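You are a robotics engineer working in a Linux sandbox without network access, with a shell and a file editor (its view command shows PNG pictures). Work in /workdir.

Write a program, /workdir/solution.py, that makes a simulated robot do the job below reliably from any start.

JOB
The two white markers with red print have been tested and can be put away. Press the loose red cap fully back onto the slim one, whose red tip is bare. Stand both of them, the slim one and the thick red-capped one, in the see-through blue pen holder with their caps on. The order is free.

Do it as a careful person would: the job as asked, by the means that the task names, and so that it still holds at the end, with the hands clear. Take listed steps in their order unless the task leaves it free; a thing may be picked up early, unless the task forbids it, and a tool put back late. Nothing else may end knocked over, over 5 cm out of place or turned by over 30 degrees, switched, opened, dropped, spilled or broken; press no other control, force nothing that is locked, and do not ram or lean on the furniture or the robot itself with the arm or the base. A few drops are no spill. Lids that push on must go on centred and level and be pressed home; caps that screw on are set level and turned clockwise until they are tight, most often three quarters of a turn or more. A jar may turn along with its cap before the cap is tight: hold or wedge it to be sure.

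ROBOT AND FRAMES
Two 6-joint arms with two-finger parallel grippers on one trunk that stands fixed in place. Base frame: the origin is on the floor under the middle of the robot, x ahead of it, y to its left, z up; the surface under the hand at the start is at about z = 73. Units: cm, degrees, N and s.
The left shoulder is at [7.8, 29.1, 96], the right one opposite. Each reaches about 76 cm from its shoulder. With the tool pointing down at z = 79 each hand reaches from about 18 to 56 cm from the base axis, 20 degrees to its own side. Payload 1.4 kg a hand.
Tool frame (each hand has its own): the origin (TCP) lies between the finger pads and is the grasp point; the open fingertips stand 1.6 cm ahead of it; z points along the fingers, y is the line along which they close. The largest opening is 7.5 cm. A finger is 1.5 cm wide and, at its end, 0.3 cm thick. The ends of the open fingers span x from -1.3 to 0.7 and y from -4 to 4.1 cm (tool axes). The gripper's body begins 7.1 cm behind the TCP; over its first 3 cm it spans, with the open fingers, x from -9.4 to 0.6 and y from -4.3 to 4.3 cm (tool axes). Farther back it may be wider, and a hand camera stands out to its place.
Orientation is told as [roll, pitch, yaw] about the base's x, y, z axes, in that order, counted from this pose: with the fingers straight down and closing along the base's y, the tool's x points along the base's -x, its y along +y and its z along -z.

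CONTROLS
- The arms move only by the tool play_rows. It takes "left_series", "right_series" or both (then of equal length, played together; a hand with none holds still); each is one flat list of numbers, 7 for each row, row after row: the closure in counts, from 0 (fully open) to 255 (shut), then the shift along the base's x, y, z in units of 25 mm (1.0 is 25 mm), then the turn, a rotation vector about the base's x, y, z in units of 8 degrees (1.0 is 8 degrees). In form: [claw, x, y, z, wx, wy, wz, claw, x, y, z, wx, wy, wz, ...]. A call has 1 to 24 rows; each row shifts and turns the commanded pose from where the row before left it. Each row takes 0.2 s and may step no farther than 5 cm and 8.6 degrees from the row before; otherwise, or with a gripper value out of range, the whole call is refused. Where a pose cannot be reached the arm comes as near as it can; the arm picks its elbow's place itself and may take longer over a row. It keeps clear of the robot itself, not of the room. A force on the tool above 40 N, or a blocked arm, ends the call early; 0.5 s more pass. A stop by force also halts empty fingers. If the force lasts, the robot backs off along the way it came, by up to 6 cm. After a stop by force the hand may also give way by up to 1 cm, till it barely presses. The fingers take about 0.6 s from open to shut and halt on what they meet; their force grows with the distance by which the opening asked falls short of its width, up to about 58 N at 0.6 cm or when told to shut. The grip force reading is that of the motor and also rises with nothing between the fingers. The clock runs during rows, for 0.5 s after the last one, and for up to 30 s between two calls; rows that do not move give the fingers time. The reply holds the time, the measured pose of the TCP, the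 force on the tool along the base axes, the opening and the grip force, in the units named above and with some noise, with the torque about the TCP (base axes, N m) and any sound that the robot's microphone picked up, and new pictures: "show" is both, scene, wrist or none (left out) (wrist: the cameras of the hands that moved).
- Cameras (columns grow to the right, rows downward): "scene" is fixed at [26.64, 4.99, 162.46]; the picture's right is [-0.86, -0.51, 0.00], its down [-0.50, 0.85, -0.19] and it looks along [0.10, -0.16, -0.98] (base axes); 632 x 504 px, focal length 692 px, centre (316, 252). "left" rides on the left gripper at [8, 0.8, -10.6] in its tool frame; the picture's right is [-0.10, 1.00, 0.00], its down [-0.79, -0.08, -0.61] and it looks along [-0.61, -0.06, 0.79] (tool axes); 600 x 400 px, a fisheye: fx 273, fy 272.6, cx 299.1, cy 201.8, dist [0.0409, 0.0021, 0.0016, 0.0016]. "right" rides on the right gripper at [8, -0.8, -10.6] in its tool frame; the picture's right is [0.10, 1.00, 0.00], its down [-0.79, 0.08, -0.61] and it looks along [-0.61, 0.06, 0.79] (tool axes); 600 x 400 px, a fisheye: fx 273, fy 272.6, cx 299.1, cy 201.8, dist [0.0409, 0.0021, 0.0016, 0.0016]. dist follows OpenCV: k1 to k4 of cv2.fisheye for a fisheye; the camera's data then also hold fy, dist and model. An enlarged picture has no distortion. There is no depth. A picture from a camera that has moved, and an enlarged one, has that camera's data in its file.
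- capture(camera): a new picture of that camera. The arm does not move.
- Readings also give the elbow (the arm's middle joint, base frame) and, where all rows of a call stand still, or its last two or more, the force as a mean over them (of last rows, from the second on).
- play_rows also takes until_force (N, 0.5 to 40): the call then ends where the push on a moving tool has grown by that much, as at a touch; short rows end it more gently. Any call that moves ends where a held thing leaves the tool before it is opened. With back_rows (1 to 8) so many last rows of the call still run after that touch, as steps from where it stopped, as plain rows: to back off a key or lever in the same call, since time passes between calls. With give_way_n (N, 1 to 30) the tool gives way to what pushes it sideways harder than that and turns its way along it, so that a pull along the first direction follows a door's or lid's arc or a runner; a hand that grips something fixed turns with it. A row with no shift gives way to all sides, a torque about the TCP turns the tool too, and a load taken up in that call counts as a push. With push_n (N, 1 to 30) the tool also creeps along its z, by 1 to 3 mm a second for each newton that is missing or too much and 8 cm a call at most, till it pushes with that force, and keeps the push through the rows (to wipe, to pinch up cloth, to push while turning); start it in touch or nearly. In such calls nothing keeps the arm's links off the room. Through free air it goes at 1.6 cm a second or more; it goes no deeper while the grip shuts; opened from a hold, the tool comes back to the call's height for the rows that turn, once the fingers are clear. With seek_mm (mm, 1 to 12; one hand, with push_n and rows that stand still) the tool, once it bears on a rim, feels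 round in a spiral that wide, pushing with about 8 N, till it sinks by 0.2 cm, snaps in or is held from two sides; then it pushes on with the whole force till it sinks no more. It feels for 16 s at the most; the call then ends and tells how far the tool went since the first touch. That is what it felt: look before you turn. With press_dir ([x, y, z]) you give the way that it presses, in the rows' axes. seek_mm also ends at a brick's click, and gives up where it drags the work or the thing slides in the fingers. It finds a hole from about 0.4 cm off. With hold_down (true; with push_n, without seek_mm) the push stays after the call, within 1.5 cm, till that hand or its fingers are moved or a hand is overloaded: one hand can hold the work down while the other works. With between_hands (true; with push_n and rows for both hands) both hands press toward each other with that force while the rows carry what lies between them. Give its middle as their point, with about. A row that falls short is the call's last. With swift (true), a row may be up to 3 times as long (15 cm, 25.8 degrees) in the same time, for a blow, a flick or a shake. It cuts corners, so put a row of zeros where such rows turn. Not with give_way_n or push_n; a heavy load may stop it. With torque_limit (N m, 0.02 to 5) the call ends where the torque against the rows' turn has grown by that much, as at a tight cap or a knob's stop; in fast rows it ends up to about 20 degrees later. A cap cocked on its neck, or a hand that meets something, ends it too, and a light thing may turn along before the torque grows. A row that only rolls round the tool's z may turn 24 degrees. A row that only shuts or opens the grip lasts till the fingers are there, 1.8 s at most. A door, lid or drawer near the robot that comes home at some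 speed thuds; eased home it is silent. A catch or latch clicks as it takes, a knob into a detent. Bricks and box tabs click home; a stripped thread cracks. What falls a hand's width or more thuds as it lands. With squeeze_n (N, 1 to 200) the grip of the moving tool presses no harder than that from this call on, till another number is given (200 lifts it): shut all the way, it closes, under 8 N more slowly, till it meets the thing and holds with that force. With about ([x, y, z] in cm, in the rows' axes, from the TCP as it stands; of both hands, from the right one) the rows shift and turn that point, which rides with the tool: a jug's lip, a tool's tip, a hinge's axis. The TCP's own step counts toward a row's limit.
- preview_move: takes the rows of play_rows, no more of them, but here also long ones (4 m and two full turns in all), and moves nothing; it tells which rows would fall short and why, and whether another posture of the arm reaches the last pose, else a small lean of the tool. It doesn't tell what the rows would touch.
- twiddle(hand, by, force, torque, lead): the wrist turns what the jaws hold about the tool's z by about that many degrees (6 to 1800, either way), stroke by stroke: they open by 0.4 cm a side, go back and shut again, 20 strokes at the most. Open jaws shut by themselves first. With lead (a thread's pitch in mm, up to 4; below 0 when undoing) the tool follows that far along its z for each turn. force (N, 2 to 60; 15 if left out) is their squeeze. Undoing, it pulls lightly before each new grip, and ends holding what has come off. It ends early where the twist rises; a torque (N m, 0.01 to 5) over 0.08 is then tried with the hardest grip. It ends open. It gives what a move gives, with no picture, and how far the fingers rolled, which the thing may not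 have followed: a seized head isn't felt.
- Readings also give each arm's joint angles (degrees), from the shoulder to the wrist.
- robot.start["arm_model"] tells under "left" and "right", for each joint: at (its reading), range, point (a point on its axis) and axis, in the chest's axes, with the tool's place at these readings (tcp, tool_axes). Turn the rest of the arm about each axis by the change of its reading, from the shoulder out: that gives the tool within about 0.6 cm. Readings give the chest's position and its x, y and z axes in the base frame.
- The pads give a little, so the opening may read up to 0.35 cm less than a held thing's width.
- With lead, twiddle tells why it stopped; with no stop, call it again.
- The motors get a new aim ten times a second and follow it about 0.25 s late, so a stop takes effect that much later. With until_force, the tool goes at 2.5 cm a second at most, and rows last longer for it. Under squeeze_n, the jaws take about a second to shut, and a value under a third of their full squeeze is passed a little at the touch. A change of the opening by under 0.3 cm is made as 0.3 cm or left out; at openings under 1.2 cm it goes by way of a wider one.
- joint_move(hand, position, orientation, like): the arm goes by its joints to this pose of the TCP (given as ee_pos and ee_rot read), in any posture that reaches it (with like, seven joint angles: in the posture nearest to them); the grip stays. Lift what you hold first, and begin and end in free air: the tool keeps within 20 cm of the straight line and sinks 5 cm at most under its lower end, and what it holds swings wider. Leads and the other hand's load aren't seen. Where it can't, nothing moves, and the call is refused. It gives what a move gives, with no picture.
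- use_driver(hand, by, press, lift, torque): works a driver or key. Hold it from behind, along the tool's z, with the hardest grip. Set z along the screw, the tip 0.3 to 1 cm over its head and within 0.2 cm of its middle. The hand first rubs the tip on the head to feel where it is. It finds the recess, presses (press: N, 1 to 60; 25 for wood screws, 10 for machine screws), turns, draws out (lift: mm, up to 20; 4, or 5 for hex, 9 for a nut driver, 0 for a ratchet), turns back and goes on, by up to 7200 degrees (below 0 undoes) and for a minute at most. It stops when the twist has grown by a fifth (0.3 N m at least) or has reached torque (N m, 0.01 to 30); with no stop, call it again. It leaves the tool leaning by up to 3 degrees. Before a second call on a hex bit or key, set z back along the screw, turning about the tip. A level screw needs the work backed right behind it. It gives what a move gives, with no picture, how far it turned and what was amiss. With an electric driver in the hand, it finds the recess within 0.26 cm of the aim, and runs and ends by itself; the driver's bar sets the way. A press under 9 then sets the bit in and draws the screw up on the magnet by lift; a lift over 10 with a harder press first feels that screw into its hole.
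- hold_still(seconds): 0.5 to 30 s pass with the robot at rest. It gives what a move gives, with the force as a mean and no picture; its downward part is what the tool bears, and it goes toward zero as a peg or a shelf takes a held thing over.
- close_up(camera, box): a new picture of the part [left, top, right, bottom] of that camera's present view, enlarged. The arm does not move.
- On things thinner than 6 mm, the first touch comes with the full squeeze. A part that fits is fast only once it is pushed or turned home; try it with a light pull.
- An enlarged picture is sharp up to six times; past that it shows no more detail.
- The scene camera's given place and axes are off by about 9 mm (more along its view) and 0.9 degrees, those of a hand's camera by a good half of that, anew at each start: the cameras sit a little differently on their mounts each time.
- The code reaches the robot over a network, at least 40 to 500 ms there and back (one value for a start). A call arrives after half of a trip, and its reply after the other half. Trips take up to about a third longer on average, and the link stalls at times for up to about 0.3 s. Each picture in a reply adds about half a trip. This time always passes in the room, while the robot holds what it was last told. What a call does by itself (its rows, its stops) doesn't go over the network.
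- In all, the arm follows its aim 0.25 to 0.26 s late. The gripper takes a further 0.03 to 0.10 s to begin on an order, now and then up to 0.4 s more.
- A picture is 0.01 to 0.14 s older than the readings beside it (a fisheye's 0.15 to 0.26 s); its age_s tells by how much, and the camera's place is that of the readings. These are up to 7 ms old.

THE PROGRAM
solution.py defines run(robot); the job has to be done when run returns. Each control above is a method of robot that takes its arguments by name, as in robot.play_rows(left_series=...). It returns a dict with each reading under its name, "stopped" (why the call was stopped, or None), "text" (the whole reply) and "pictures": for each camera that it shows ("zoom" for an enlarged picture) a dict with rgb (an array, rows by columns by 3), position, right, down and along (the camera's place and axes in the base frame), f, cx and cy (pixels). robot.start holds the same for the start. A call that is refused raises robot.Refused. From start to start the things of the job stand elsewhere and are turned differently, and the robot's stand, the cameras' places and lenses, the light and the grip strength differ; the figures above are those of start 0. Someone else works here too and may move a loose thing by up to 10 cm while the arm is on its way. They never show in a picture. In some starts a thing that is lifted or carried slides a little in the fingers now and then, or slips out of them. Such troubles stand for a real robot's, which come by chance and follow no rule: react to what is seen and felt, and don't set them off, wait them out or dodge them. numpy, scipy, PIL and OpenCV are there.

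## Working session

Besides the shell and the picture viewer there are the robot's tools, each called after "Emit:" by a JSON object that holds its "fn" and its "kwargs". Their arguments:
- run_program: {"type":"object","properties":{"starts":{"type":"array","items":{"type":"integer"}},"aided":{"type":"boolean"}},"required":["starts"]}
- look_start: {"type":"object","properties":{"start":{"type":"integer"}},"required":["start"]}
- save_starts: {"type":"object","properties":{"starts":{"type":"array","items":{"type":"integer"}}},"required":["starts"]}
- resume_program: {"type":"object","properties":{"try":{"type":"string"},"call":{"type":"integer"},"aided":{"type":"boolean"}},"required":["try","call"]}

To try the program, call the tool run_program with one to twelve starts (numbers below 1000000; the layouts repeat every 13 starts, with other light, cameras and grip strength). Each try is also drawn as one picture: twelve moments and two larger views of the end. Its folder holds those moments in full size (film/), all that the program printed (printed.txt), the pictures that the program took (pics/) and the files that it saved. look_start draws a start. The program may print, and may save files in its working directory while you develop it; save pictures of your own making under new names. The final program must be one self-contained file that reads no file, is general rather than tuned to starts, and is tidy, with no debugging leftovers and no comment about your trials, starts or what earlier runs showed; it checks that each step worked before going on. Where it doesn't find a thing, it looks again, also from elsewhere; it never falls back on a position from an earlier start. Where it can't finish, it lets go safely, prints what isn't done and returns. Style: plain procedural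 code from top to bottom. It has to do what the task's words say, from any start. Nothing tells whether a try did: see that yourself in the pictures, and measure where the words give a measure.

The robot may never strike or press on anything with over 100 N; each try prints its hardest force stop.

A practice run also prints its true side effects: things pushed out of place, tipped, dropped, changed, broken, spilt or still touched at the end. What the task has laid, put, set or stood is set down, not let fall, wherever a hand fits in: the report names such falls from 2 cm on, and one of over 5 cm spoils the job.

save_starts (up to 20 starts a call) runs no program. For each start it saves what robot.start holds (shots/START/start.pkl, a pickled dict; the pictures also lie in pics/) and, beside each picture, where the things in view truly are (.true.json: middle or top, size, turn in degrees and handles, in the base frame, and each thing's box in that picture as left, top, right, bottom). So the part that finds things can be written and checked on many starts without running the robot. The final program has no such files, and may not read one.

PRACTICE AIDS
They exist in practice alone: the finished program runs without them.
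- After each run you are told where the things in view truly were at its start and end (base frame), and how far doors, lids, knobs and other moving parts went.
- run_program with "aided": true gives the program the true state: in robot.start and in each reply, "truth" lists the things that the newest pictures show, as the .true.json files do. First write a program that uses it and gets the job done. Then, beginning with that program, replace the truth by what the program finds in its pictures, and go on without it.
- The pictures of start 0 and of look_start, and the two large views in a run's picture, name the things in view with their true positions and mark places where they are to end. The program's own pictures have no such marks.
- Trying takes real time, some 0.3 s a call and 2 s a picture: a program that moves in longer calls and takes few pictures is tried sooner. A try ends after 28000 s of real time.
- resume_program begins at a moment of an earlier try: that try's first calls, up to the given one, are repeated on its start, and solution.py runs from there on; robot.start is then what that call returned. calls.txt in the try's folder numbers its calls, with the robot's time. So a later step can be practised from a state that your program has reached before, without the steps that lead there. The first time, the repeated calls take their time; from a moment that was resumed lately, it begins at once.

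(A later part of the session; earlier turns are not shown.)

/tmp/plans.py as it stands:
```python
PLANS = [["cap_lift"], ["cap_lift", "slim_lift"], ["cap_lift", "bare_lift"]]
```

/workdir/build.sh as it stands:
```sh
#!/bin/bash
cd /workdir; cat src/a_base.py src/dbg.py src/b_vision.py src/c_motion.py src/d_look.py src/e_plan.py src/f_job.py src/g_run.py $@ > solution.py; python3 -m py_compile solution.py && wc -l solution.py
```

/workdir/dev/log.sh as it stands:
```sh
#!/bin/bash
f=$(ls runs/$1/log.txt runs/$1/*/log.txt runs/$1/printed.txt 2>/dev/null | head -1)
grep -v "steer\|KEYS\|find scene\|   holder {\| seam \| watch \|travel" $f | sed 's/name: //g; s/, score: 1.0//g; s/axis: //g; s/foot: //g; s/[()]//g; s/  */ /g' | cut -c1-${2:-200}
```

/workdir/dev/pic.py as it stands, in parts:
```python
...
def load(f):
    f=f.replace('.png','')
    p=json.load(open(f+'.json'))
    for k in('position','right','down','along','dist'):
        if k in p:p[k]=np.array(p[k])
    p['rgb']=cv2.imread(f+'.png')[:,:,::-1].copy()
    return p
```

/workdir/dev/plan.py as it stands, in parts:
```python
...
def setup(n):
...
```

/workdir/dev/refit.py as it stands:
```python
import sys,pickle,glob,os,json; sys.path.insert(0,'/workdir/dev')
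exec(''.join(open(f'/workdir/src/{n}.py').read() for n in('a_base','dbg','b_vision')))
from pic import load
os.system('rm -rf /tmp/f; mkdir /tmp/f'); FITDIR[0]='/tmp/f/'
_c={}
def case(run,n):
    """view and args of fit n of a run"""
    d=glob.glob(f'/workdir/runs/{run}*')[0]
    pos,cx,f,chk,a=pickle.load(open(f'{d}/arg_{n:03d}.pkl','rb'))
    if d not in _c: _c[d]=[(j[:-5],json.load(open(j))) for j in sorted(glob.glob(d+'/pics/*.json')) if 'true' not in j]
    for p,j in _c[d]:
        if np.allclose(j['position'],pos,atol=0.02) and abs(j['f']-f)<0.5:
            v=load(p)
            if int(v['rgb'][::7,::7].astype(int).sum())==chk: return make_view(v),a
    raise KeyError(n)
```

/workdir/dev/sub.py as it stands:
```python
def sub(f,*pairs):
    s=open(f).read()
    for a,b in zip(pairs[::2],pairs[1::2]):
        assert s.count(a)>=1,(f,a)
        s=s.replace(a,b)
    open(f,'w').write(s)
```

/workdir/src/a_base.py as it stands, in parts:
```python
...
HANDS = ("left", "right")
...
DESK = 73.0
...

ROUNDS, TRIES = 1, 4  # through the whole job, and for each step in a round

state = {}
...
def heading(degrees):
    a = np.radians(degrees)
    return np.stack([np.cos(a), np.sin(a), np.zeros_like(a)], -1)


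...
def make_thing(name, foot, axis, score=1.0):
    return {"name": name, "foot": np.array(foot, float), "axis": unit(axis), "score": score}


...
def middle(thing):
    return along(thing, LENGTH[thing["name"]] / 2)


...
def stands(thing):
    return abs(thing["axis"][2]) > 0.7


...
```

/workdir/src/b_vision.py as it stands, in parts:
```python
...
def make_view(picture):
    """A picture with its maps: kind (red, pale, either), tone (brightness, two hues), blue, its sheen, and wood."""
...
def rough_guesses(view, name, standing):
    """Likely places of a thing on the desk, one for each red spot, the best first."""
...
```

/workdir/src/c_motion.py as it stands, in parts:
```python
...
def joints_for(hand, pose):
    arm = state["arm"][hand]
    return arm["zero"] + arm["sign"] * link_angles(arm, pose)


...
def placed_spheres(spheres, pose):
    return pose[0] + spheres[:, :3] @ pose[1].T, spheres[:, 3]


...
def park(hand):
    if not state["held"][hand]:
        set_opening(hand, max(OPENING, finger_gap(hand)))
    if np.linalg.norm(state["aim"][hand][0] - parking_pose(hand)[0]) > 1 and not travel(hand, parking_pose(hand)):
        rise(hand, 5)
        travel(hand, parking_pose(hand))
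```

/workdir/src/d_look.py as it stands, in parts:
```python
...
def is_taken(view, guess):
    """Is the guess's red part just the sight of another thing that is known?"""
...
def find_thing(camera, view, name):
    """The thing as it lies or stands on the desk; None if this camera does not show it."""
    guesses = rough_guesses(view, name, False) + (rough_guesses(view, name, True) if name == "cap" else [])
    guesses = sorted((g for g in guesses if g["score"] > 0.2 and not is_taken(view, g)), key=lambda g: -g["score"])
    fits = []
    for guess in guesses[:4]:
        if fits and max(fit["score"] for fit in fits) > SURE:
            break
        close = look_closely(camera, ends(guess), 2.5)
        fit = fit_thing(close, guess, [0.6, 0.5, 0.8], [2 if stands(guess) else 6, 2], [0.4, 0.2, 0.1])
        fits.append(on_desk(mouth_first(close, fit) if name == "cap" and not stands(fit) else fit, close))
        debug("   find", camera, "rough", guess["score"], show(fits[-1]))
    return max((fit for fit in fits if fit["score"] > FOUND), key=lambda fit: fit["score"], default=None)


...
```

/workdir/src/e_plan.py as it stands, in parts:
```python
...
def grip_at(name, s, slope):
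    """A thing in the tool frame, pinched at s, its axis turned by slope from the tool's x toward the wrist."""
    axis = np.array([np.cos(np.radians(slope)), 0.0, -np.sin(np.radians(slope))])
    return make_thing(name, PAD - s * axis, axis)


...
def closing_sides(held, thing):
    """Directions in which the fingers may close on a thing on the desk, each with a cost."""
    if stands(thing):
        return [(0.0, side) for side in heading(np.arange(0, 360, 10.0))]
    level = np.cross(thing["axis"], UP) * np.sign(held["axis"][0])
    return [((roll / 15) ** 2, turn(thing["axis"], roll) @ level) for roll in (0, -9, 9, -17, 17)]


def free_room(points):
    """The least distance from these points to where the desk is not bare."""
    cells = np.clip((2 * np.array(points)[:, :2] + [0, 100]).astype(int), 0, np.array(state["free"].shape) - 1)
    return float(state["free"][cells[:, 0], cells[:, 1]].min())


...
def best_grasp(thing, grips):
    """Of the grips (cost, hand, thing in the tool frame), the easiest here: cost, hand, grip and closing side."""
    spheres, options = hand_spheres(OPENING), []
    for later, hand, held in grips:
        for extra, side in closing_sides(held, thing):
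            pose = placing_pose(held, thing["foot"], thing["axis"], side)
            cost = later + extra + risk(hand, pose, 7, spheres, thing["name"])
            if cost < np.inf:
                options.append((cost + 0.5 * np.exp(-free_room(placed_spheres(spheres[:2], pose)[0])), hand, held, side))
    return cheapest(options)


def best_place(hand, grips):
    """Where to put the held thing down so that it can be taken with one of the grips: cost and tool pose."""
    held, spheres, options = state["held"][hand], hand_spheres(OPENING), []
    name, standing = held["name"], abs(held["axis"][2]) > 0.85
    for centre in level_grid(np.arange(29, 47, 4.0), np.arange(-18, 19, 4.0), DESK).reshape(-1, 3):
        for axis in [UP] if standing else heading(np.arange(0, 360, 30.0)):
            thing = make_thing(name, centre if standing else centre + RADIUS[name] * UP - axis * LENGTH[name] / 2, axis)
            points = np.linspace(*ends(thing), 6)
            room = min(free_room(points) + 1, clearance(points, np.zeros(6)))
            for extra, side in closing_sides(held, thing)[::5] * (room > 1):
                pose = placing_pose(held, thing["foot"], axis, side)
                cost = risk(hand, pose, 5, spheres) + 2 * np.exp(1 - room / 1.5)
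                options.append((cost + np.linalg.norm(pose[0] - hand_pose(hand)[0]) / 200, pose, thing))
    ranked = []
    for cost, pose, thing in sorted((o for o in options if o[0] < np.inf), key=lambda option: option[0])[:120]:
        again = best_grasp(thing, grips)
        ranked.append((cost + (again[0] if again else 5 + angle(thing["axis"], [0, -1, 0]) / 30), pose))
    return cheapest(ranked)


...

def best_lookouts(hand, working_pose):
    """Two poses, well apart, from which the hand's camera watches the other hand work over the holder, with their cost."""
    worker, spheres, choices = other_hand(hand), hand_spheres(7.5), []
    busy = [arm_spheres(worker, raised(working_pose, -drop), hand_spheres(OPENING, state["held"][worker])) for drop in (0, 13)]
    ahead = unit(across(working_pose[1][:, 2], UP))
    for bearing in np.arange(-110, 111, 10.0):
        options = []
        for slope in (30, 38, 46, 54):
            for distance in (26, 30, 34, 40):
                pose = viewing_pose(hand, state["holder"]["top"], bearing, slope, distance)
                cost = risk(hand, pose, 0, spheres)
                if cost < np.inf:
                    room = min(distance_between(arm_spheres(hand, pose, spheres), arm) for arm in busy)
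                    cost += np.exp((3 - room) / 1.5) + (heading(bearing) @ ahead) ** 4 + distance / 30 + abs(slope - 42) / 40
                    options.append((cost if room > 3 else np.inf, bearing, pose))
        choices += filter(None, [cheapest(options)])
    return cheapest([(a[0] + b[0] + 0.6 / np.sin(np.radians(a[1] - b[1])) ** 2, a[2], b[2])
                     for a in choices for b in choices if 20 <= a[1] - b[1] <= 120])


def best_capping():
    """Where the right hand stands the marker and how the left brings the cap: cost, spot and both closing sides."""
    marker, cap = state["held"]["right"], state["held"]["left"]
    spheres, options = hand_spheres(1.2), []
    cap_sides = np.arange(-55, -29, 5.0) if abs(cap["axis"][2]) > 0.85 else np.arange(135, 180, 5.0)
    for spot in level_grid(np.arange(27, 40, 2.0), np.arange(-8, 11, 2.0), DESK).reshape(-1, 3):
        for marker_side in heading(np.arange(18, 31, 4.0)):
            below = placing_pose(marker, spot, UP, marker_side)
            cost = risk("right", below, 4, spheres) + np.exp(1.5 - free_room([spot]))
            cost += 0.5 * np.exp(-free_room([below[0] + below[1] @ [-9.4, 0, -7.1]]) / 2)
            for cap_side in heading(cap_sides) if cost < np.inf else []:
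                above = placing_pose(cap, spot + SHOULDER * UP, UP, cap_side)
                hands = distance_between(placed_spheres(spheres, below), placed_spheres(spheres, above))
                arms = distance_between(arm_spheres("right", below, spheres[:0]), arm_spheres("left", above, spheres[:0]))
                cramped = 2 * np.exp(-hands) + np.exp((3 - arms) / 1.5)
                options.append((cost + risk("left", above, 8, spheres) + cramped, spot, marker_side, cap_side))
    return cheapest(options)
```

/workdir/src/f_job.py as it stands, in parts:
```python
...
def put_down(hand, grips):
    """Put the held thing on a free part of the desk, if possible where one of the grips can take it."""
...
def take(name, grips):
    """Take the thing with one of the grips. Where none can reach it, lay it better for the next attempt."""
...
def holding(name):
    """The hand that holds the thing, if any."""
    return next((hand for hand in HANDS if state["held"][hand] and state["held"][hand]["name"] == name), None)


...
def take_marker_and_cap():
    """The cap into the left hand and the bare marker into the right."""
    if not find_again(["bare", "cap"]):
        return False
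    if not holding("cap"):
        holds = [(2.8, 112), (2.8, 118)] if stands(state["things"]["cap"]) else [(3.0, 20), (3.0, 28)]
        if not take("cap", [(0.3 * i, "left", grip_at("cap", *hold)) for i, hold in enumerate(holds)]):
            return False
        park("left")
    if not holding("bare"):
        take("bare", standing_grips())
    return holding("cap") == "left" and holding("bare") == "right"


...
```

View /tmp/m.png

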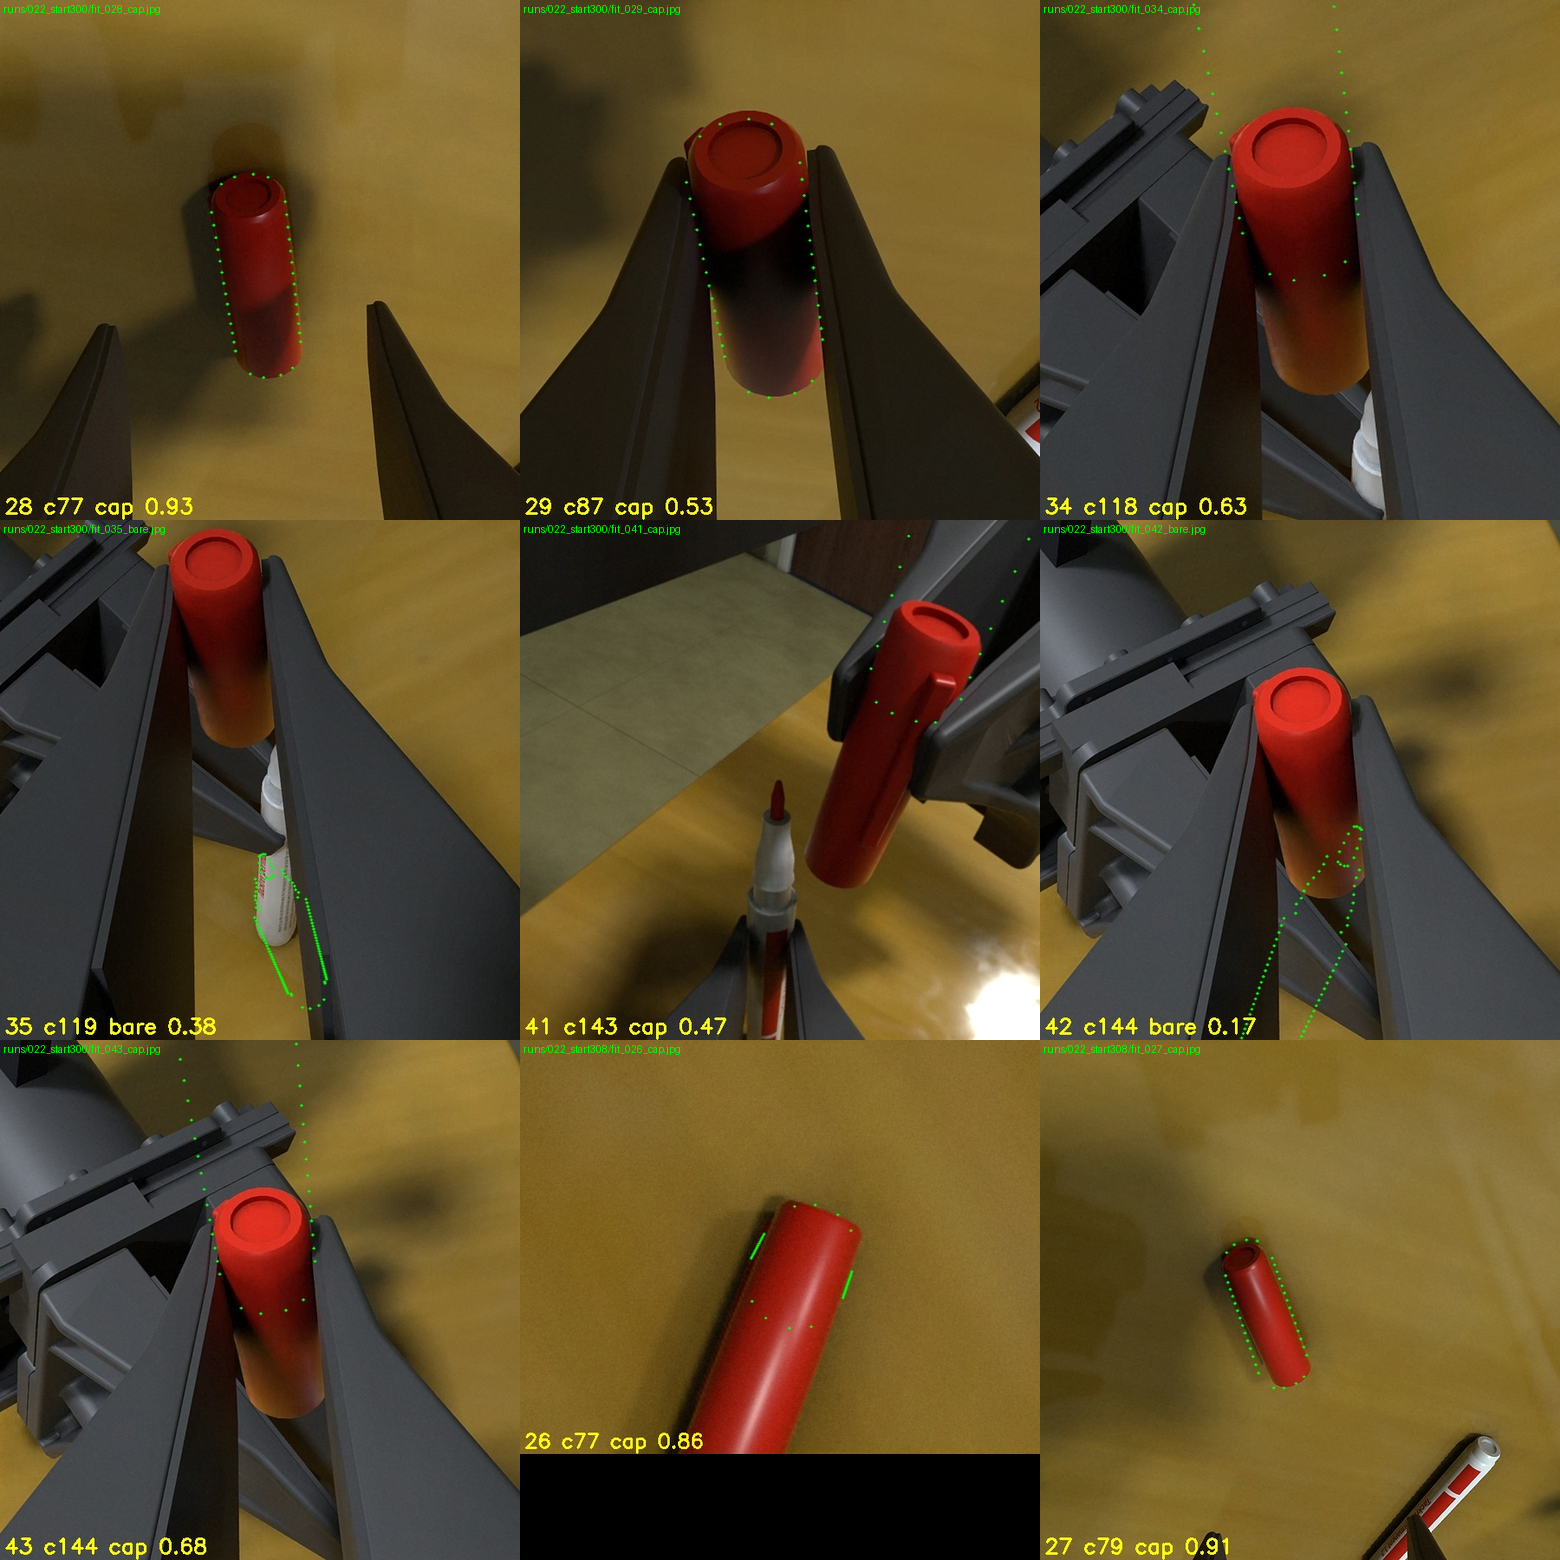

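```bash
cd /workdir && grep -H "DROPPED\|FAULT \|TEXT" runs/022_*/log.txt | cut -c1-170; echo; dev/log.sh 022_start304 170 | awk '/FAULT cap_lift/{p=1} p' | grep -v "^\S* *offset" | cut -c1-170 | head -90
```

```text
runs/022_start300/log.txt:[104|64] FAULT cap_lift
runs/022_start300/log.txt:[111|68] DROPPED left
runs/022_start301/log.txt:[82|69] FAULT cap_lift
runs/022_start301/log.txt:[88|73] DROPPED left
runs/022_start302/log.txt:[91|65] FAULT cap_lift
runs/022_start302/log.txt:[97|69] DROPPED left
runs/022_start303/log.txt:[92|68] FAULT cap_lift
runs/022_start303/log.txt:[98|72] DROPPED left
runs/022_start304/log.txt:[100|68] FAULT cap_lift
runs/022_start304/log.txt:[106|72] DROPPED left
runs/022_start304/log.txt:[360|267] TEXT [heard: thud, thud, stopped in row 12 (left hand): the held thing left the tool; the commanded pose is now the measured one]
runs/022_start304/log.txt:[360|267] DROPPED left
runs/022_start306/log.txt:[97|63] TEXT [stopped in row 3 (left hand): the held thing left the tool; the commanded pose is now the measured one]
runs/022_start306/log.txt:[97|63] DROPPED left
runs/022_start306/log.txt:[122|81] FAULT cap_lift
runs/022_start306/log.txt:[128|85] DROPPED left
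runs/022_start307/log.txt:[96|66] FAULT cap_lift
runs/022_start307/log.txt:[103|70] DROPPED left
runs/022_start308/log.txt:[84|68] FAULT cap_lift
runs/022_start308/log.txt:[90|72] DROPPED left

[100|68] FAULT cap_lift
[106|72] DROPPED left
[106|72] FAILED cap_marker 
[110|77] widths [1.36, 1.21]
[110|77] SURVEY [59.6 -7.75 83.9 ] [bare mid [ 49.47 -15.9 73.65] axis [-0.02 -1. 0. ] score 0.93, cap mid [41.12 -8.53 73.66] axis [0.98 0.2 0. ] score 0.96]
[110|77] TRUTH thick [60.8, -5.9, 80.0] y16 t0; slim [50.0, -16.6, 73.6] y180 t90; cap [41.5, -9.3, 73.7] y-78 t90; holder [60.0, -8.1, 78.4] y87 t0
[110|77] take cap None
[110|77] stage cap 0.07, left, {cap, [1.15, 0. , 0.61], [-0.97, 0. , 0.26]}, [-0.2 , 0.98, 0. ]
[117|79] pick cap mid [40.67 -9.41 73.4 ] axis [ 0.99 0.16 -0.01] score 0.91 at [40. -8.85 82.06]
[119|81] pick cap mid [40.85 -9.54 73.47] axis [ 0.99 0.15 -0.01] score 0.81 at [39.42 -9.53 77.25]
[126|86] touch 0.56
[128|87] gap 1.29
[130|89] grip left {cap, [1.15, 0. , 0.61], [-0.97, 0. , 0.26]} -> {cap, [1.02, 0.1 , 0.64], [-0.97, 0. , 0.26], score: 0.48} gap 1.29
[130|89] put down 0.28
[144|98] set down 0.04
[149|101] FAILED cap_marker 
[153|106] SURVEY [59.6 -7.75 83.9 ] [bare mid [ 49.47 -15.9 73.65] axis [-0.02 -1. 0. ] score 0.93, cap mid [33.09 15.64 75.15] axis [0. 0. 1.] score 0.86]
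[153|106] TRUTH thick [60.8, -5.9, 80.0] y16 t0; slim [50.0, -16.6, 73.6] y180 t90; cap [32.7, 13.9, 73.7] y152 t90; holder [60.0, -8.1, 78.4] y87 t0
[153|106] take cap 0.06, left, {cap, [0.75, 0. , 3.6 ], [-0.37, 0. , -0.93]}, [-0.87, 0.5 , 0. ]
[159|108] pick cap mid [31.13 12.84 74.92] axis [-0.03 0.05 1. ] score 0.86 at [32.47 15.49 83.71]
[162|110] pick cap mid [31.36 12.56 73.77] axis [-0.13 0.02 0.99] score 0.87 at [30.85 12.16 79.49]
[170|114] gap 1.19
[171|116] grip left {cap, [0.75, 0. , 3.6 ], [-0.37, 0. , -0.93]} -> {cap, [0.5 , 0.09, 3.02], [-0.37, 0. , -0.93], score: 0.70} gap 1.19
[176|117] take bare 0.38, right, {bare, [-7.35, 0. , 3.57], [ 0.94, 0. , -0.34]}, [-1. , 0.02, 0. ]
[179|119] pick bare mid [ 50.48 -15.52 73.64] axis [-0.01 -1. 0. ] score 0.94 at [ 49.54 -17.87 82.03]
[182|121] pick bare mid [ 50.23 -15.64 73.51] axis [-0.01 -1. -0. ] score 0.93 at [ 50.57 -17.13 77.55]
[195|131] touch 0.62
[196|132] gap 1.12
[198|134] grip right {bare, [-7.35, 0. , 3.57], [ 0.94, 0. , -0.34]} -> {bare, [-6.45, 0.2 , 3.66], [ 0.93, -0.01, -0.37], score: 0.56} gap 1.12
[198|134] capping 0.96, [29., 8., 73.], [0.87, 0.5 , 0. ], [ 0.77, -0.64, 0. ]
[206|137] grip right {bare, [-6.45, 0.2 , 3.66], [ 0.93, -0.01, -0.37], score: 0.56} -> {bare, [-6.75, -0.03, 4.03], [ 0.94, 0.01, -0.35], score: 0.54} gap 1.12
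[220|148] stand 0.63
[225|150] grip left {cap, [0.5 , 0.09, 3.02], [-0.37, 0. , -0.93], score: 0.70} -> {cap, [0.52, 0.01, 3.05], [-0.37, 0. , -0.93], score: 0.83} gap 1.09
[225|151] nib for left bare mid [30.76 6.76 79.79] axis [0.06 0.12 0.99] score 0.88 for right bare mid [28.93 7.97 80.02] axis [ 0.02 -0.01 1. ] score 0.54
[228|153] sight right bare mid [28.95 8.02 79.96] axis [ 0.02 -0.02 1. ] score 0.79 cap mid [29.5 4.87 92.4 ] axis [-0.21 -0.09 0.97] score 0.59
[228|154] sight left bare mid [30.84 6.93 79.59] axis [0.06 0.13 0.99] score 0.93 cap mid [31.04 7.75 90.4 ] axis [-0. 0.02 1. ] score 0.76
[228|154] thread halt 0 mouth 15.44 miss [-0.46 -0.39 0. ] 0.6 lean 14.22 way [ 0.02 -0.02 1. ]
[228|154] TRUTH slim [30.2, 7.2, 79.4] y62 t5; cap [29.9, 7.0, 89.3] y-43 t88
[234|158] sight right bare mid [28.96 8.07 79.95] axis [ 0.02 -0.02 1. ] score 0.82 cap mid [29.48 8.05 90.17] axis [-0.12 -0.04 0.99] score 0.33
[234|159] sight left bare mid [30.77 6.94 79.53] axis [0.06 0.14 0.99] score 0.87 cap mid [31.71 8.62 88.62] axis [0.15 0.21 0.97] score 0.75
[234|159] thread halt 0 mouth 13.94 miss [0.51 0.61 0. ] 0.79 lean 8.94 way [0.23 0.21 0.95]
[234|159] TRUTH slim [30.2, 7.2, 79.4] y62 t5; cap [30.6, 7.8, 87.8] y-20 t103
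[240|163] sight right bare mid [28.95 8.11 79.96] axis [ 0.02 -0.02 1. ] score 0.83 cap mid [28.95 7.91 89.75] axis [-0.01 -0.02 1. ] score 0.33
[240|164] sight left bare mid [30.76 6.8 79.36] axis [0.06 0.15 0.99] score 0.92 cap mid [31.17 8.15 88.26] axis [0.25 0.33 0.91] score 0.64
[240|164] thread halt 0 mouth 13.74 miss [-0.13 0.05 0. ] 0.14 lean 1.95 way [0.23 0.22 0.95]
[240|164] TRUTH slim [30.2, 7.3, 79.4] y62 t5; cap [29.9, 7.2, 87.7] y-8 t112
[248|170] sight right bare mid [28.91 8.09 79.95] axis [ 0.01 -0.03 1. ] score 0.81 cap mid [28.78 7.96 88.82] axis [-0. -0.02 1. ] score 0.34
[248|171] sight left bare mid [30.89 6.69 79.34] axis [0.05 0.15 0.99] score 0.85 cap mid [31.05 7.84 87.36] axis [0.27 0.36 0.9 ] score 0.54
[248|171] thread halt 1 mouth 12.89 miss [-0.16 0.06 0. ] 0.17 lean 2.13 way [0.17 0.25 0.95]
[248|171] TRUTH slim [30.2, 7.2, 79.4] y63 t4; cap [29.8, 7.1, 86.9] y-5 t114
[254|175] sight right bare mid [28.91 8.13 79.91] axis [ 0.01 -0.03 1. ] score 0.83 cap mid [28.91 7.93 89.53] axis [ 0.01 -0.02 1. ] score 0.34
[254|176] sight left bare mid [30.82 6.73 79.41] axis [0.05 0.15 0.99] score 0.91 cap mid [31.32 8.1 88.08] axis [0.25 0.39 0.88] score 0.59
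[254|176] thread halt 0 mouth 13.59 miss [-0.02 -0.1 -0. ] 0.1 lean 1.1 way [0.17 0.29 0.94]
[254|176] TRUTH slim [30.2, 7.2, 79.4] y63 t4; cap [30.0, 7.2, 87.6] y-3 t115
[260|181] sight right bare mid [28.83 8.32 79.9 ] axis [ 0.01 -0.06 1. ] score 0.80 cap mid [28.87 7.99 88.69] axis [ 0. -0.02 1. ] score 0.35
[260|182] sight left bare mid [30.84 6.74 79.36] axis [0.05 0.15 0.99] score 0.83 cap mid [31.26 7.86 87.26] axis [0.25 0.37 0.89] score 0.59
[260|182] thread halt 1 mouth 12.82 miss [ 0.05 -0.06 -0. ] 0.08 lean 0.39 way [0.14 0.27 0.95]
[260|182] TRUTH slim [30.2, 7.2, 79.4] y63 t4; cap [30.0, 7.1, 86.8] y-4 t114
[266|186] sight right bare mid [28.87 8.37 79.87] axis [ 0.02 -0.06 1. ] score 0.86 cap mid [28.96 7.76 89.69] axis [ 0.01 -0.05 1. ] score 0.34
[266|187] sight left bare mid [30.73 6.66 79.34] axis [0.06 0.15 0.99] score 0.92 cap mid [31.38 8.06 88.21] axis [0.24 0.39 0.89] score 0.61
[266|187] thread halt 0 mouth 13.78 miss [-0.01 -0.22 -0.01] 0.22 lean 1.21 way [0.14 0.27 0.95]
[266|187] TRUTH slim [30.2, 7.3, 79.4] y63 t4; cap [30.1, 7.1, 87.7] y-3 t115
[272|192] sight right bare mid [28.86 8.37 79.88] axis [ 0.02 -0.06 1. ] score 0.84 cap mid [28.91 8.04 88.75] axis [-0.01 -0.06 1. ] score 0.34
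[272|193] sight left bare mid [30.78 6.63 79.3 ] axis [0.05 0.16 0.99] score 0.90 cap mid [31.17 7.94 87.32] axis [0.25 0.37 0.89] score 0.55
[272|193] thread halt 1 mouth 12.88 miss [-0. 0.11 0.01] 0.11 lean 1.54 way [0.16 0.32 0.93]
[272|193] TRUTH slim [30.2, 7.3, 79.4] y63 t4; cap [29.9, 7.2, 86.9] y-4 t114
[278|197] sight right bare mid [28.86 8.4 79.86] axis [ 0.02 -0.06 1. ] score 0.87 cap mid [28.9 8.11 89.42] axis [ 0.02 -0.04 1. ] score 0.33
[278|198] sight left bare mid [30.73 6.64 79.42] axis [0.05 0.15 0.99] score 0.83 cap mid [31.18 8.25 87.95] axis [0.26 0.39 0.88] score 0.59
[278|198] thread halt 0 mouth 13.46 miss [-0.09 0.16 0.01] 0.18 lean 0.68 way [0.16 0.31 0.94]
[278|198] TRUTH slim [30.3, 7.3, 79.4] y63 t4; cap [30.0, 7.4, 87.5] y-2 t116
[284|203] sight right bare mid [28.83 8.37 79.73] axis [ 0.01 -0.06 1. ] score 0.84 cap mid [28.89 7.91 88.67] axis [ 0.04 -0.04 1. ] score 0.32
[284|204] sight left bare mid [30.76 6.66 79.32] axis [0.05 0.16 0.99] score 0.88 cap mid [31.21 7.73 87.3 ] axis [0.26 0.38 0.89] score 0.51
[284|204] thread halt 1 mouth 12.95 miss [ 0.02 -0.18 -0.01] 0.18 lean 1.81 way [0.13 0.27 0.95]
[284|204] TRUTH slim [30.2, 7.2, 79.4] y63 t4; cap [30.0, 7.0, 86.9] y-2 t115
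[290|208] sight right bare mid [28.87 8.45 79.84] axis [ 0.02 -0.06 1. ] score 0.86 cap mid [29.05 7.86 89.48] axis [-0.01 -0.06 1. ] score 0.33
[290|209] sight left bare mid [30.7 6.63 79.4 ] axis [0.06 0.15 0.99] score 0.89 cap mid [31.49 8.07 88.11] axis [0.23 0.38 0.9 ] score 0.60
[290|209] thread halt 0 mouth 13.61 miss [ 0.15 -0.16 -0.01] 0.22 lean 1.37 way [0.15 0.28 0.95]
[290|209] TRUTH slim [30.3, 7.3, 79.4] y63 t4; cap [30.2, 7.1, 87.5] y-3 t114
[297|215] sight right bare mid [28.87 8.43 79.74] axis [ 0.02 -0.06 1. ] score 0.83 cap mid [28.95 7.93 88.72] axis [ 0.02 -0.05 1. ] score 0.33
[297|216] sight left bare mid [30.77 6.61 79.27] axis [0.05 0.16 0.99] score 0.80 cap mid [31.26 7.87 87.26] axis [0.24 0.38 0.89] score 0.52
[297|216] thread halt 1 mouth 12.92 miss [-0. -0.1 -0.01] 0.1 lean 0.42 way [0.14 0.28 0.95]
[297|216] TRUTH slim [30.3, 7.3, 79.4] y63 t4; cap [30.1, 7.0, 86.8] y-3 t114
[302|220] sight right bare mid [28.88 8.48 79.82] axis [ 0.02 -0.06 1. ] score 0.86 cap mid [29.16 8.04 89.5 ] axis [ 0. -0.06 1. ] score 0.33
[302|221] sight left bare mid [30.64 6.58 79.28] axis [0.06 0.16 0.99] score 0.89 cap mid [31.38 8.2 88.08] axis [0.24 0.37 0.9 ] score 0.61
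[302|221] thread halt 0 mouth 13.66 miss [0.17 0.14 0.01] 0.22 lean 0.8 way [0.08 0.22 0.97]
[302|221] TRUTH slim [30.3, 7.3, 79.4] y63 t4; cap [30.1, 7.2, 87.6] y-4 t114
[311|228] sight right bare mid [28.87 8.47 79.72] axis [ 0.02 -0.07 1. ] score 0.84 cap mid [28.92 7.94 88.72] axis [ 0.02 -0.06 1. ] score 0.33
[311|229] sight left bare mid [30.78 6.48 79.24] axis [0.06 0.16 0.99] score 0.91 cap mid [31.33 7.72 87.31] axis [0.27 0.37 0.89] score 0.59
[311|229] thread halt 1 mouth 12.99 miss [-0.01 -0.11 -0.01] 0.11 lean 1.68 way [0.05 0.21 0.98]
[311|229] TRUTH slim [30.3, 7.3, 79.4] y63 t4; cap [30.0, 7.0, 86.9] y-2 t115
```

```bash
cd /workdir && cat dev/pic.py | head -20; ls runs/022_start308/pics | head -8; cat > dev/t28.py <<'EOF'
exec(open('/workdir/dev/refit.py').read())
for d in sorted(glob.glob('/workdir/runs/022_*')+glob.glob('/workdir/runs/021_*')):
    for j in sorted(glob.glob(d+'/pics/*scene.json')):
        t=j[:-5]+'.true.json'
        v=make_view(load(j[:-5]))
        L=[l for l in open(d+'/log.txt') if 'SURVEY' in l]
        g=[rough_guesses(v,'cap',s) for s in (False,True)]
        n=int(os.path.basename(j)[:3])
        # nearest survey
        import re
        m=[(abs(int(l.split('|')[1].split(']')[0])-n),l) for l in L]; l=min(m)[1]
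        c=re.search(r'cap mid \[([^\]]*)\] axis \[([^\]]*)\]',l)
        if not c: continue
        p=np.array(c.group(1).split(),float)
        near=[max([x['score'] for x in gg if np.linalg.norm((middle(x)-p)[:2])<2.5],default=0) for gg in g]
        print(d[-8:],n,'z',p[2],'lying %.2f standing %.2f'%tuple(near))
EOF
python3 dev/t28.py 2>&1 | awk '{k=$1" "$4" "$6" "$8; if(!(k in s)){s[k]=1; print}}' | head -70
```

```text
import json,numpy as np,cv2
def load(f):
    f=f.replace('.png','')
    p=json.load(open(f+'.json'))
    for k in('position','right','down','along','dist'):
        if k in p:p[k]=np.array(p[k])
    p['rgb']=cv2.imread(f+'.png')[:,:,::-1].copy()
    return p
000_left.json
000_left.png
000_right.json
000_right.png
000_scene.json
000_scene.png
003_scene.json
003_scene.png
start200 0 z 75.15 lying 0.43 standing 0.92
start200 3 z 75.15 lying 0.43 standing 0.93
start202 0 z 75.15 lying 0.46 standing 0.93
start202 3 z 75.15 lying 0.45 standing 0.93
start203 0 z 75.15 lying 0.43 standing 0.93
start203 3 z 75.15 lying 0.42 standing 0.92
start204 0 z 75.15 lying 0.46 standing 0.94
start204 3 z 75.15 lying 0.45 standing 0.94
start205 0 z 75.15 lying 0.47 standing 0.93
start206 0 z 75.15 lying 0.39 standing 0.93
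start206 3 z 75.15 lying 0.40 standing 0.93
start206 65 z 75.15 lying 0.39 standing 0.92
start207 0 z 75.15 lying 0.42 standing 0.93
start207 3 z 75.15 lying 0.41 standing 0.92
start208 0 z 75.15 lying 0.45 standing 0.92
start208 38 z 75.15 lying 0.46 standing 0.92
start209 0 z 75.15 lying 0.31 standing 0.78
start209 3 z 75.15 lying 0.30 standing 0.79
start209 28 z 75.15 lying 0.30 standing 0.77
start209 97 z 75.15 lying 0.29 standing 0.76
start210 0 z 75.15 lying 0.31 standing 0.94
start211 0 z 75.15 lying 0.35 standing 0.93
start211 3 z 75.15 lying 0.35 standing 0.94
start211 62 z 75.15 lying 0.36 standing 0.94
start300 0 z 75.15 lying 0.39 standing 0.97
start300 86 z 73.66 lying 0.92 standing 0.82
start300 177 z 73.66 lying 0.00 standing 0.00
start300 228 z 73.66 lying 0.92 standing 0.74
start301 0 z 75.15 lying 0.39 standing 0.93
start301 3 z 75.15 lying 0.41 standing 0.94
start301 89 z 73.66 lying 0.88 standing 0.50
start301 225 z 73.66 lying 0.89 standing 0.61
start302 0 z 75.15 lying 0.37 standing 0.95
start302 3 z 75.15 lying 0.38 standing 0.95
start302 86 z 73.66 lying 0.88 standing 0.76
start302 196 z 73.66 lying 0.00 standing 0.00
start302 246 z 73.66 lying 0.88 standing 0.78
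start303 0 z 75.15 lying 0.43 standing 0.97
start303 3 z 75.15 lying 0.43 standing 0.96
start303 66 z 75.15 lying 0.42 standing 0.97
start303 90 z 73.66 lying 0.91 standing 0.73
start303 127 z 73.66 lying 0.91 standing 0.88
start303 186 z 73.66 lying 0.00 standing 0.00
start303 235 z 73.66 lying 0.92 standing 0.49
start304 0 z 75.15 lying 0.35 standing 0.94
start304 90 z 73.66 lying 0.90 standing 0.79
start304 124 z 75.15 lying 0.91 standing 0.92
start304 308 z 75.15 lying 0.53 standing 0.74
start306 0 z 75.15 lying 0.47 standing 0.93
start306 63 z 73.66 lying 0.00 standing 0.00
start306 80 z 73.66 lying 0.89 standing 0.34
start306 106 z 73.66 lying 0.88 standing 0.34
start306 245 z 73.66 lying 0.88 standing 0.38
start307 0 z 75.15 lying 0.35 standing 0.96
start307 88 z 73.66 lying 0.88 standing 0.60
start307 127 z 73.66 lying 0.89 standing 0.75
start307 189 z 73.66 lying 0.00 standing 0.00
start307 237 z 73.66 lying 0.90 standing 0.77
start308 0 z 75.15 lying 0.34 standing 0.98
start308 3 z 75.15 lying 0.34 standing 0.97
start308 88 z 75.15 lying 0.90 standing 0.90
start308 130 z 73.66 lying 0.90 standing 0.90
start308 147 z 73.66 lying 0.90 standing 0.89
```

```bash
cd /workdir && cat > /tmp/p3.py <<'EOF'
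exec(open('dev/sub.py').read())
sub('src/d_look.py',
'''    guesses = sorted((g for g in guesses if g["score"] > 0.2 and not is_taken(view, g)), key=lambda g: -g["score"])
''','''    guesses = [guess for guess in guesses if guess["score"] > 0.2 and not is_taken(view, guess)]
    guesses.sort(key=lambda guess: 0.25 * stands(guess) - guess["score"])  # a standing cap's outline also fits into a lying cap
''')
sub('src/e_plan.py',
'''state["free"][cells[:, 0], cells[:, 1]].min())
''','''state["free"][cells[:, 0], cells[:, 1]].min(initial=10))


def crowding(spheres, pose):
    """A cost for the hand's low parts coming near other things on the desk."""
    points, radii = placed_spheres(spheres, pose)
    return np.exp(-free_room(points[points[:, 2] - radii < DESK + 2.7]))
''',
'''cost + 0.5 * np.exp(-free_room(placed_spheres(spheres[:2], pose)[0])), hand''','''cost + 0.5 * crowding(spheres, pose), hand''',
'''abs(held["axis"][2]) > 0.85
    for centre''','''held["name"] == "cap" and abs(held["axis"][2]) > 0.5
    for centre''',
'''closing_sides(held, thing)[::5] * (room > 1):''','''closing_sides(held, thing)[::2 if standing else 5] * (room > 1):''',
'''+ 2 * np.exp(1 - room / 1.5)
''','''+ 2 * np.exp(1 - room / 1.5) + 2 * crowding(spheres, pose)
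''',
'''    cap_sides = np.arange(-55, -29, 5.0) if abs(cap["axis"][2]) > 0.85 else np.arange(135, 180, 5.0)
''','',
'''heading(cap_sides) if''','''heading(np.arange(-55, -29, 5.0)) if''',
'''def best_lookouts(''','''def capping_grips():
    """Grips from above that let the left hand push the cap on."""
    return [(0.0, "left", grip_at("cap", 2.8, 112)), (0.3, "left", grip_at("cap", 2.8, 118))]


def righting_grips():
    """Slanting grips that let a free hand stand a lying cap on its mouth."""
    return [(0.0, hand, grip_at("cap", 3.4, 144)) for hand in HANDS if not state["held"][hand]]


def best_lookouts(''')
sub('src/f_job.py',
'''    if not holding("cap"):
        holds = [(2.8, 112), (2.8, 118)] if stands(state["things"]["cap"]) else [(3.0, 20), (3.0, 28)]
        if not take("cap", [(0.3 * i, "left", grip_at("cap", *hold)) for i, hold in enumerate(holds)]):
            return False
        park("left")
''','''    if not holding("cap") and not take("cap", capping_grips() if stands(state["things"]["cap"]) else righting_grips()):
        return False
    if holding("cap") == "right" or state["held"]["left"]["axis"][2] > -0.8:
        put_down(holding("cap"), capping_grips())
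        return False
    park("left")
''')
sub('src/a_base.py','ROUNDS, TRIES = 1, 4','ROUNDS, TRIES = 1, 6')
EOF
python3 /tmp/p3.py; ./build.sh dev/faults.py /tmp/plans.py; ls runs/022_start300/*.pkl | grep state; cat dev/plan.py | head -30
```

```text
1657 solution.py
runs/022_start300/state_022_insert.pkl
runs/022_start300/state_116_align.pkl
runs/022_start300/state_138_align.pkl
runs/022_start300/state_163_align.pkl
import sys,pickle,json,time
exec(open('solution.py').read())
class Rb: pass
def setup(n):
    rb=Rb(); rb.start=pickle.load(open(f'shots/{n}/start.pkl','rb')); begin(rb)
    T={}
    for c in ('scene','left','right'):
        for t in json.load(open(f'shots/{n}/pics/000_{c}.true.json'))['things']:
            if 'centre' in t and t['centre'][0]<61 and (t['name']=='pen holder' or t['centre'][0]<52): T[t['name']]=t
    sx,sy,_=T['red ink slim permanent marker']['centre']
    ax=np.array([0,-1.,0])
    state['things']={'bare':make_thing('bare',np.array([sx,sy,73.65])-ax*6.35,ax),'thick':make_thing('thick',np.array([sx,sy+17,73.85])-ax*6.9,ax),'cap':make_thing('cap',[sx-10.1,sy+8.6,73],UP)}
    state['holder']={'top':np.array(T['pen holder']['centre'])+[0,0,5.5],'spin':T['pen holder']['yaw']+40.}
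    state['free']=np.full((160,200),6.0); state['free'][:int(2*(sx-27))]=0
    return sx,sy
if __name__=='__main__':
  for n in [0,1,2,3,4,5,7,8,9,10,11,12]:
    sx,sy=setup(n); t0=time.time()
    print('==',n,sx,sy,state['holder']['top'])
    for name in ('thick','slim'):
        G=storing_grips(name)
        if name=='thick':
            g=best_grasp(state['things'][name],G)
            if not g: print('  NO GRASP',[(round(x[0],2),x[1]) for x in G]); g=(0,)+min(G,key=lambda x:x[0])[1:]+(np.zeros(3),)
        else:
            state['held']['right']=grip_at('slim',7.5,20); pl=best_place('right',G); th=to_base(state['held']['right'],pl[1]); state['held']['right']=None
            g=best_grasp(th,G); print('  place',round(pl[0],2),show(th))
        c,hand,held,side=g
        ins=best_insertion(hand,held); state['held'][hand]=held
        over=placing_pose(held,state['holder']['top']+ins[1]+(6 if state['stored'] else 4)*UP,UP,ins[2])
```

```bash
cd /workdir && ./build.sh && cat > dev/t29.py <<'EOF'
import sys; sys.path.insert(0,'dev')
exec(open('dev/plan.py').read().split("if __name__")[0])
for n in (1,2,4):
    sx,sy=setup(n); del state['things']['thick']; state['stored']['thick']=np.array([2.4,0,0])
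    row=[]
    for a in range(0,360,30):
        cap=state['things']['cap']=make_thing('cap',np.array([sx-10.1,sy+8.6,73.66])-2.15*heading(float(a)),heading(float(a)))
        g=best_grasp(cap,righting_grips()); row.append(f"{a}:{g[1][0]}{g[0]:.1f}" if g else f"{a}:--")
    print(n,sx,sy,' '.join(row))
    del state['things']['cap']
    for hand in HANDS:
        state['held'][hand]=grip_at('cap',3.4,144); t=time.time(); pl=best_place(hand,capping_grips())
        print('   ',hand,pl and (round(pl[0],2),pl[1][0],pl[1][1][:,2],joints_for(hand,pl[1])),round(time.time()-t,1)); state['held'][hand]=None
EOF
python3 dev/t29.py
```

```text
1611 solution.py
1 50.0 -6.6 0:-- 30:-- 60:l0.7 90:l1.6 120:-- 150:r1.3 180:-- 210:l1.3 240:l1.0 270:-- 300:-- 330:--
    left (np.float64(0.51), array([33.34,  6.93, 76.75]), array([-0.28, -0.76, -0.59]), array([ 22.5 ,  36.18, 119.4 ,  20.96,  36.07, -85.72])) 2.1
    right (np.float64(0.51), array([33.34, -6.93, 76.75]), array([-0.28,  0.76, -0.59]), array([ 22.49,  36.18, 119.38,  21.04,  36.08, -85.8 ])) 2.1
2 40.0 -6.6 0:-- 30:l0.9 60:l0.7 90:-- 120:-- 150:-- 180:-- 210:-- 240:-- 270:-- 300:-- 330:--
    left (np.float64(0.51), array([41.  , 14.99, 76.75]), array([ 0.  , -0.81, -0.59]), array([  6.73,  37.57, 116.99,  16.24,  36.54, -78.6 ])) 2.7
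    right (np.float64(0.54), array([29.34, -6.93, 76.75]), array([-0.28,  0.76, -0.59]), array([ 25.43,  30.69, 130.63,  11.28,  36.35, -80.84])) 1.8
4 50.0 -16.6 0:-- 30:-- 60:l0.7 90:-- 120:r0.7 150:r1.4 180:-- 210:l1.3 240:-- 270:r0.8 300:-- 330:--
    left (np.float64(0.51), array([33.34,  6.93, 76.75]), array([-0.28, -0.76, -0.59]), array([ 22.46,  36.2 , 119.38,  21.02,  36.07, -85.78])) 2.0
    right (np.float64(0.52), array([ 41.  , -10.99,  76.75]), array([ 0.  ,  0.81, -0.59]), array([ 13.13,  37.55, 117.81,   7.31,  38.  , -68.39])) 1.9
```

```bash
cd /workdir && ./build.sh dev/faults.py /tmp/plans.py
```

```text
1657 solution.py
```

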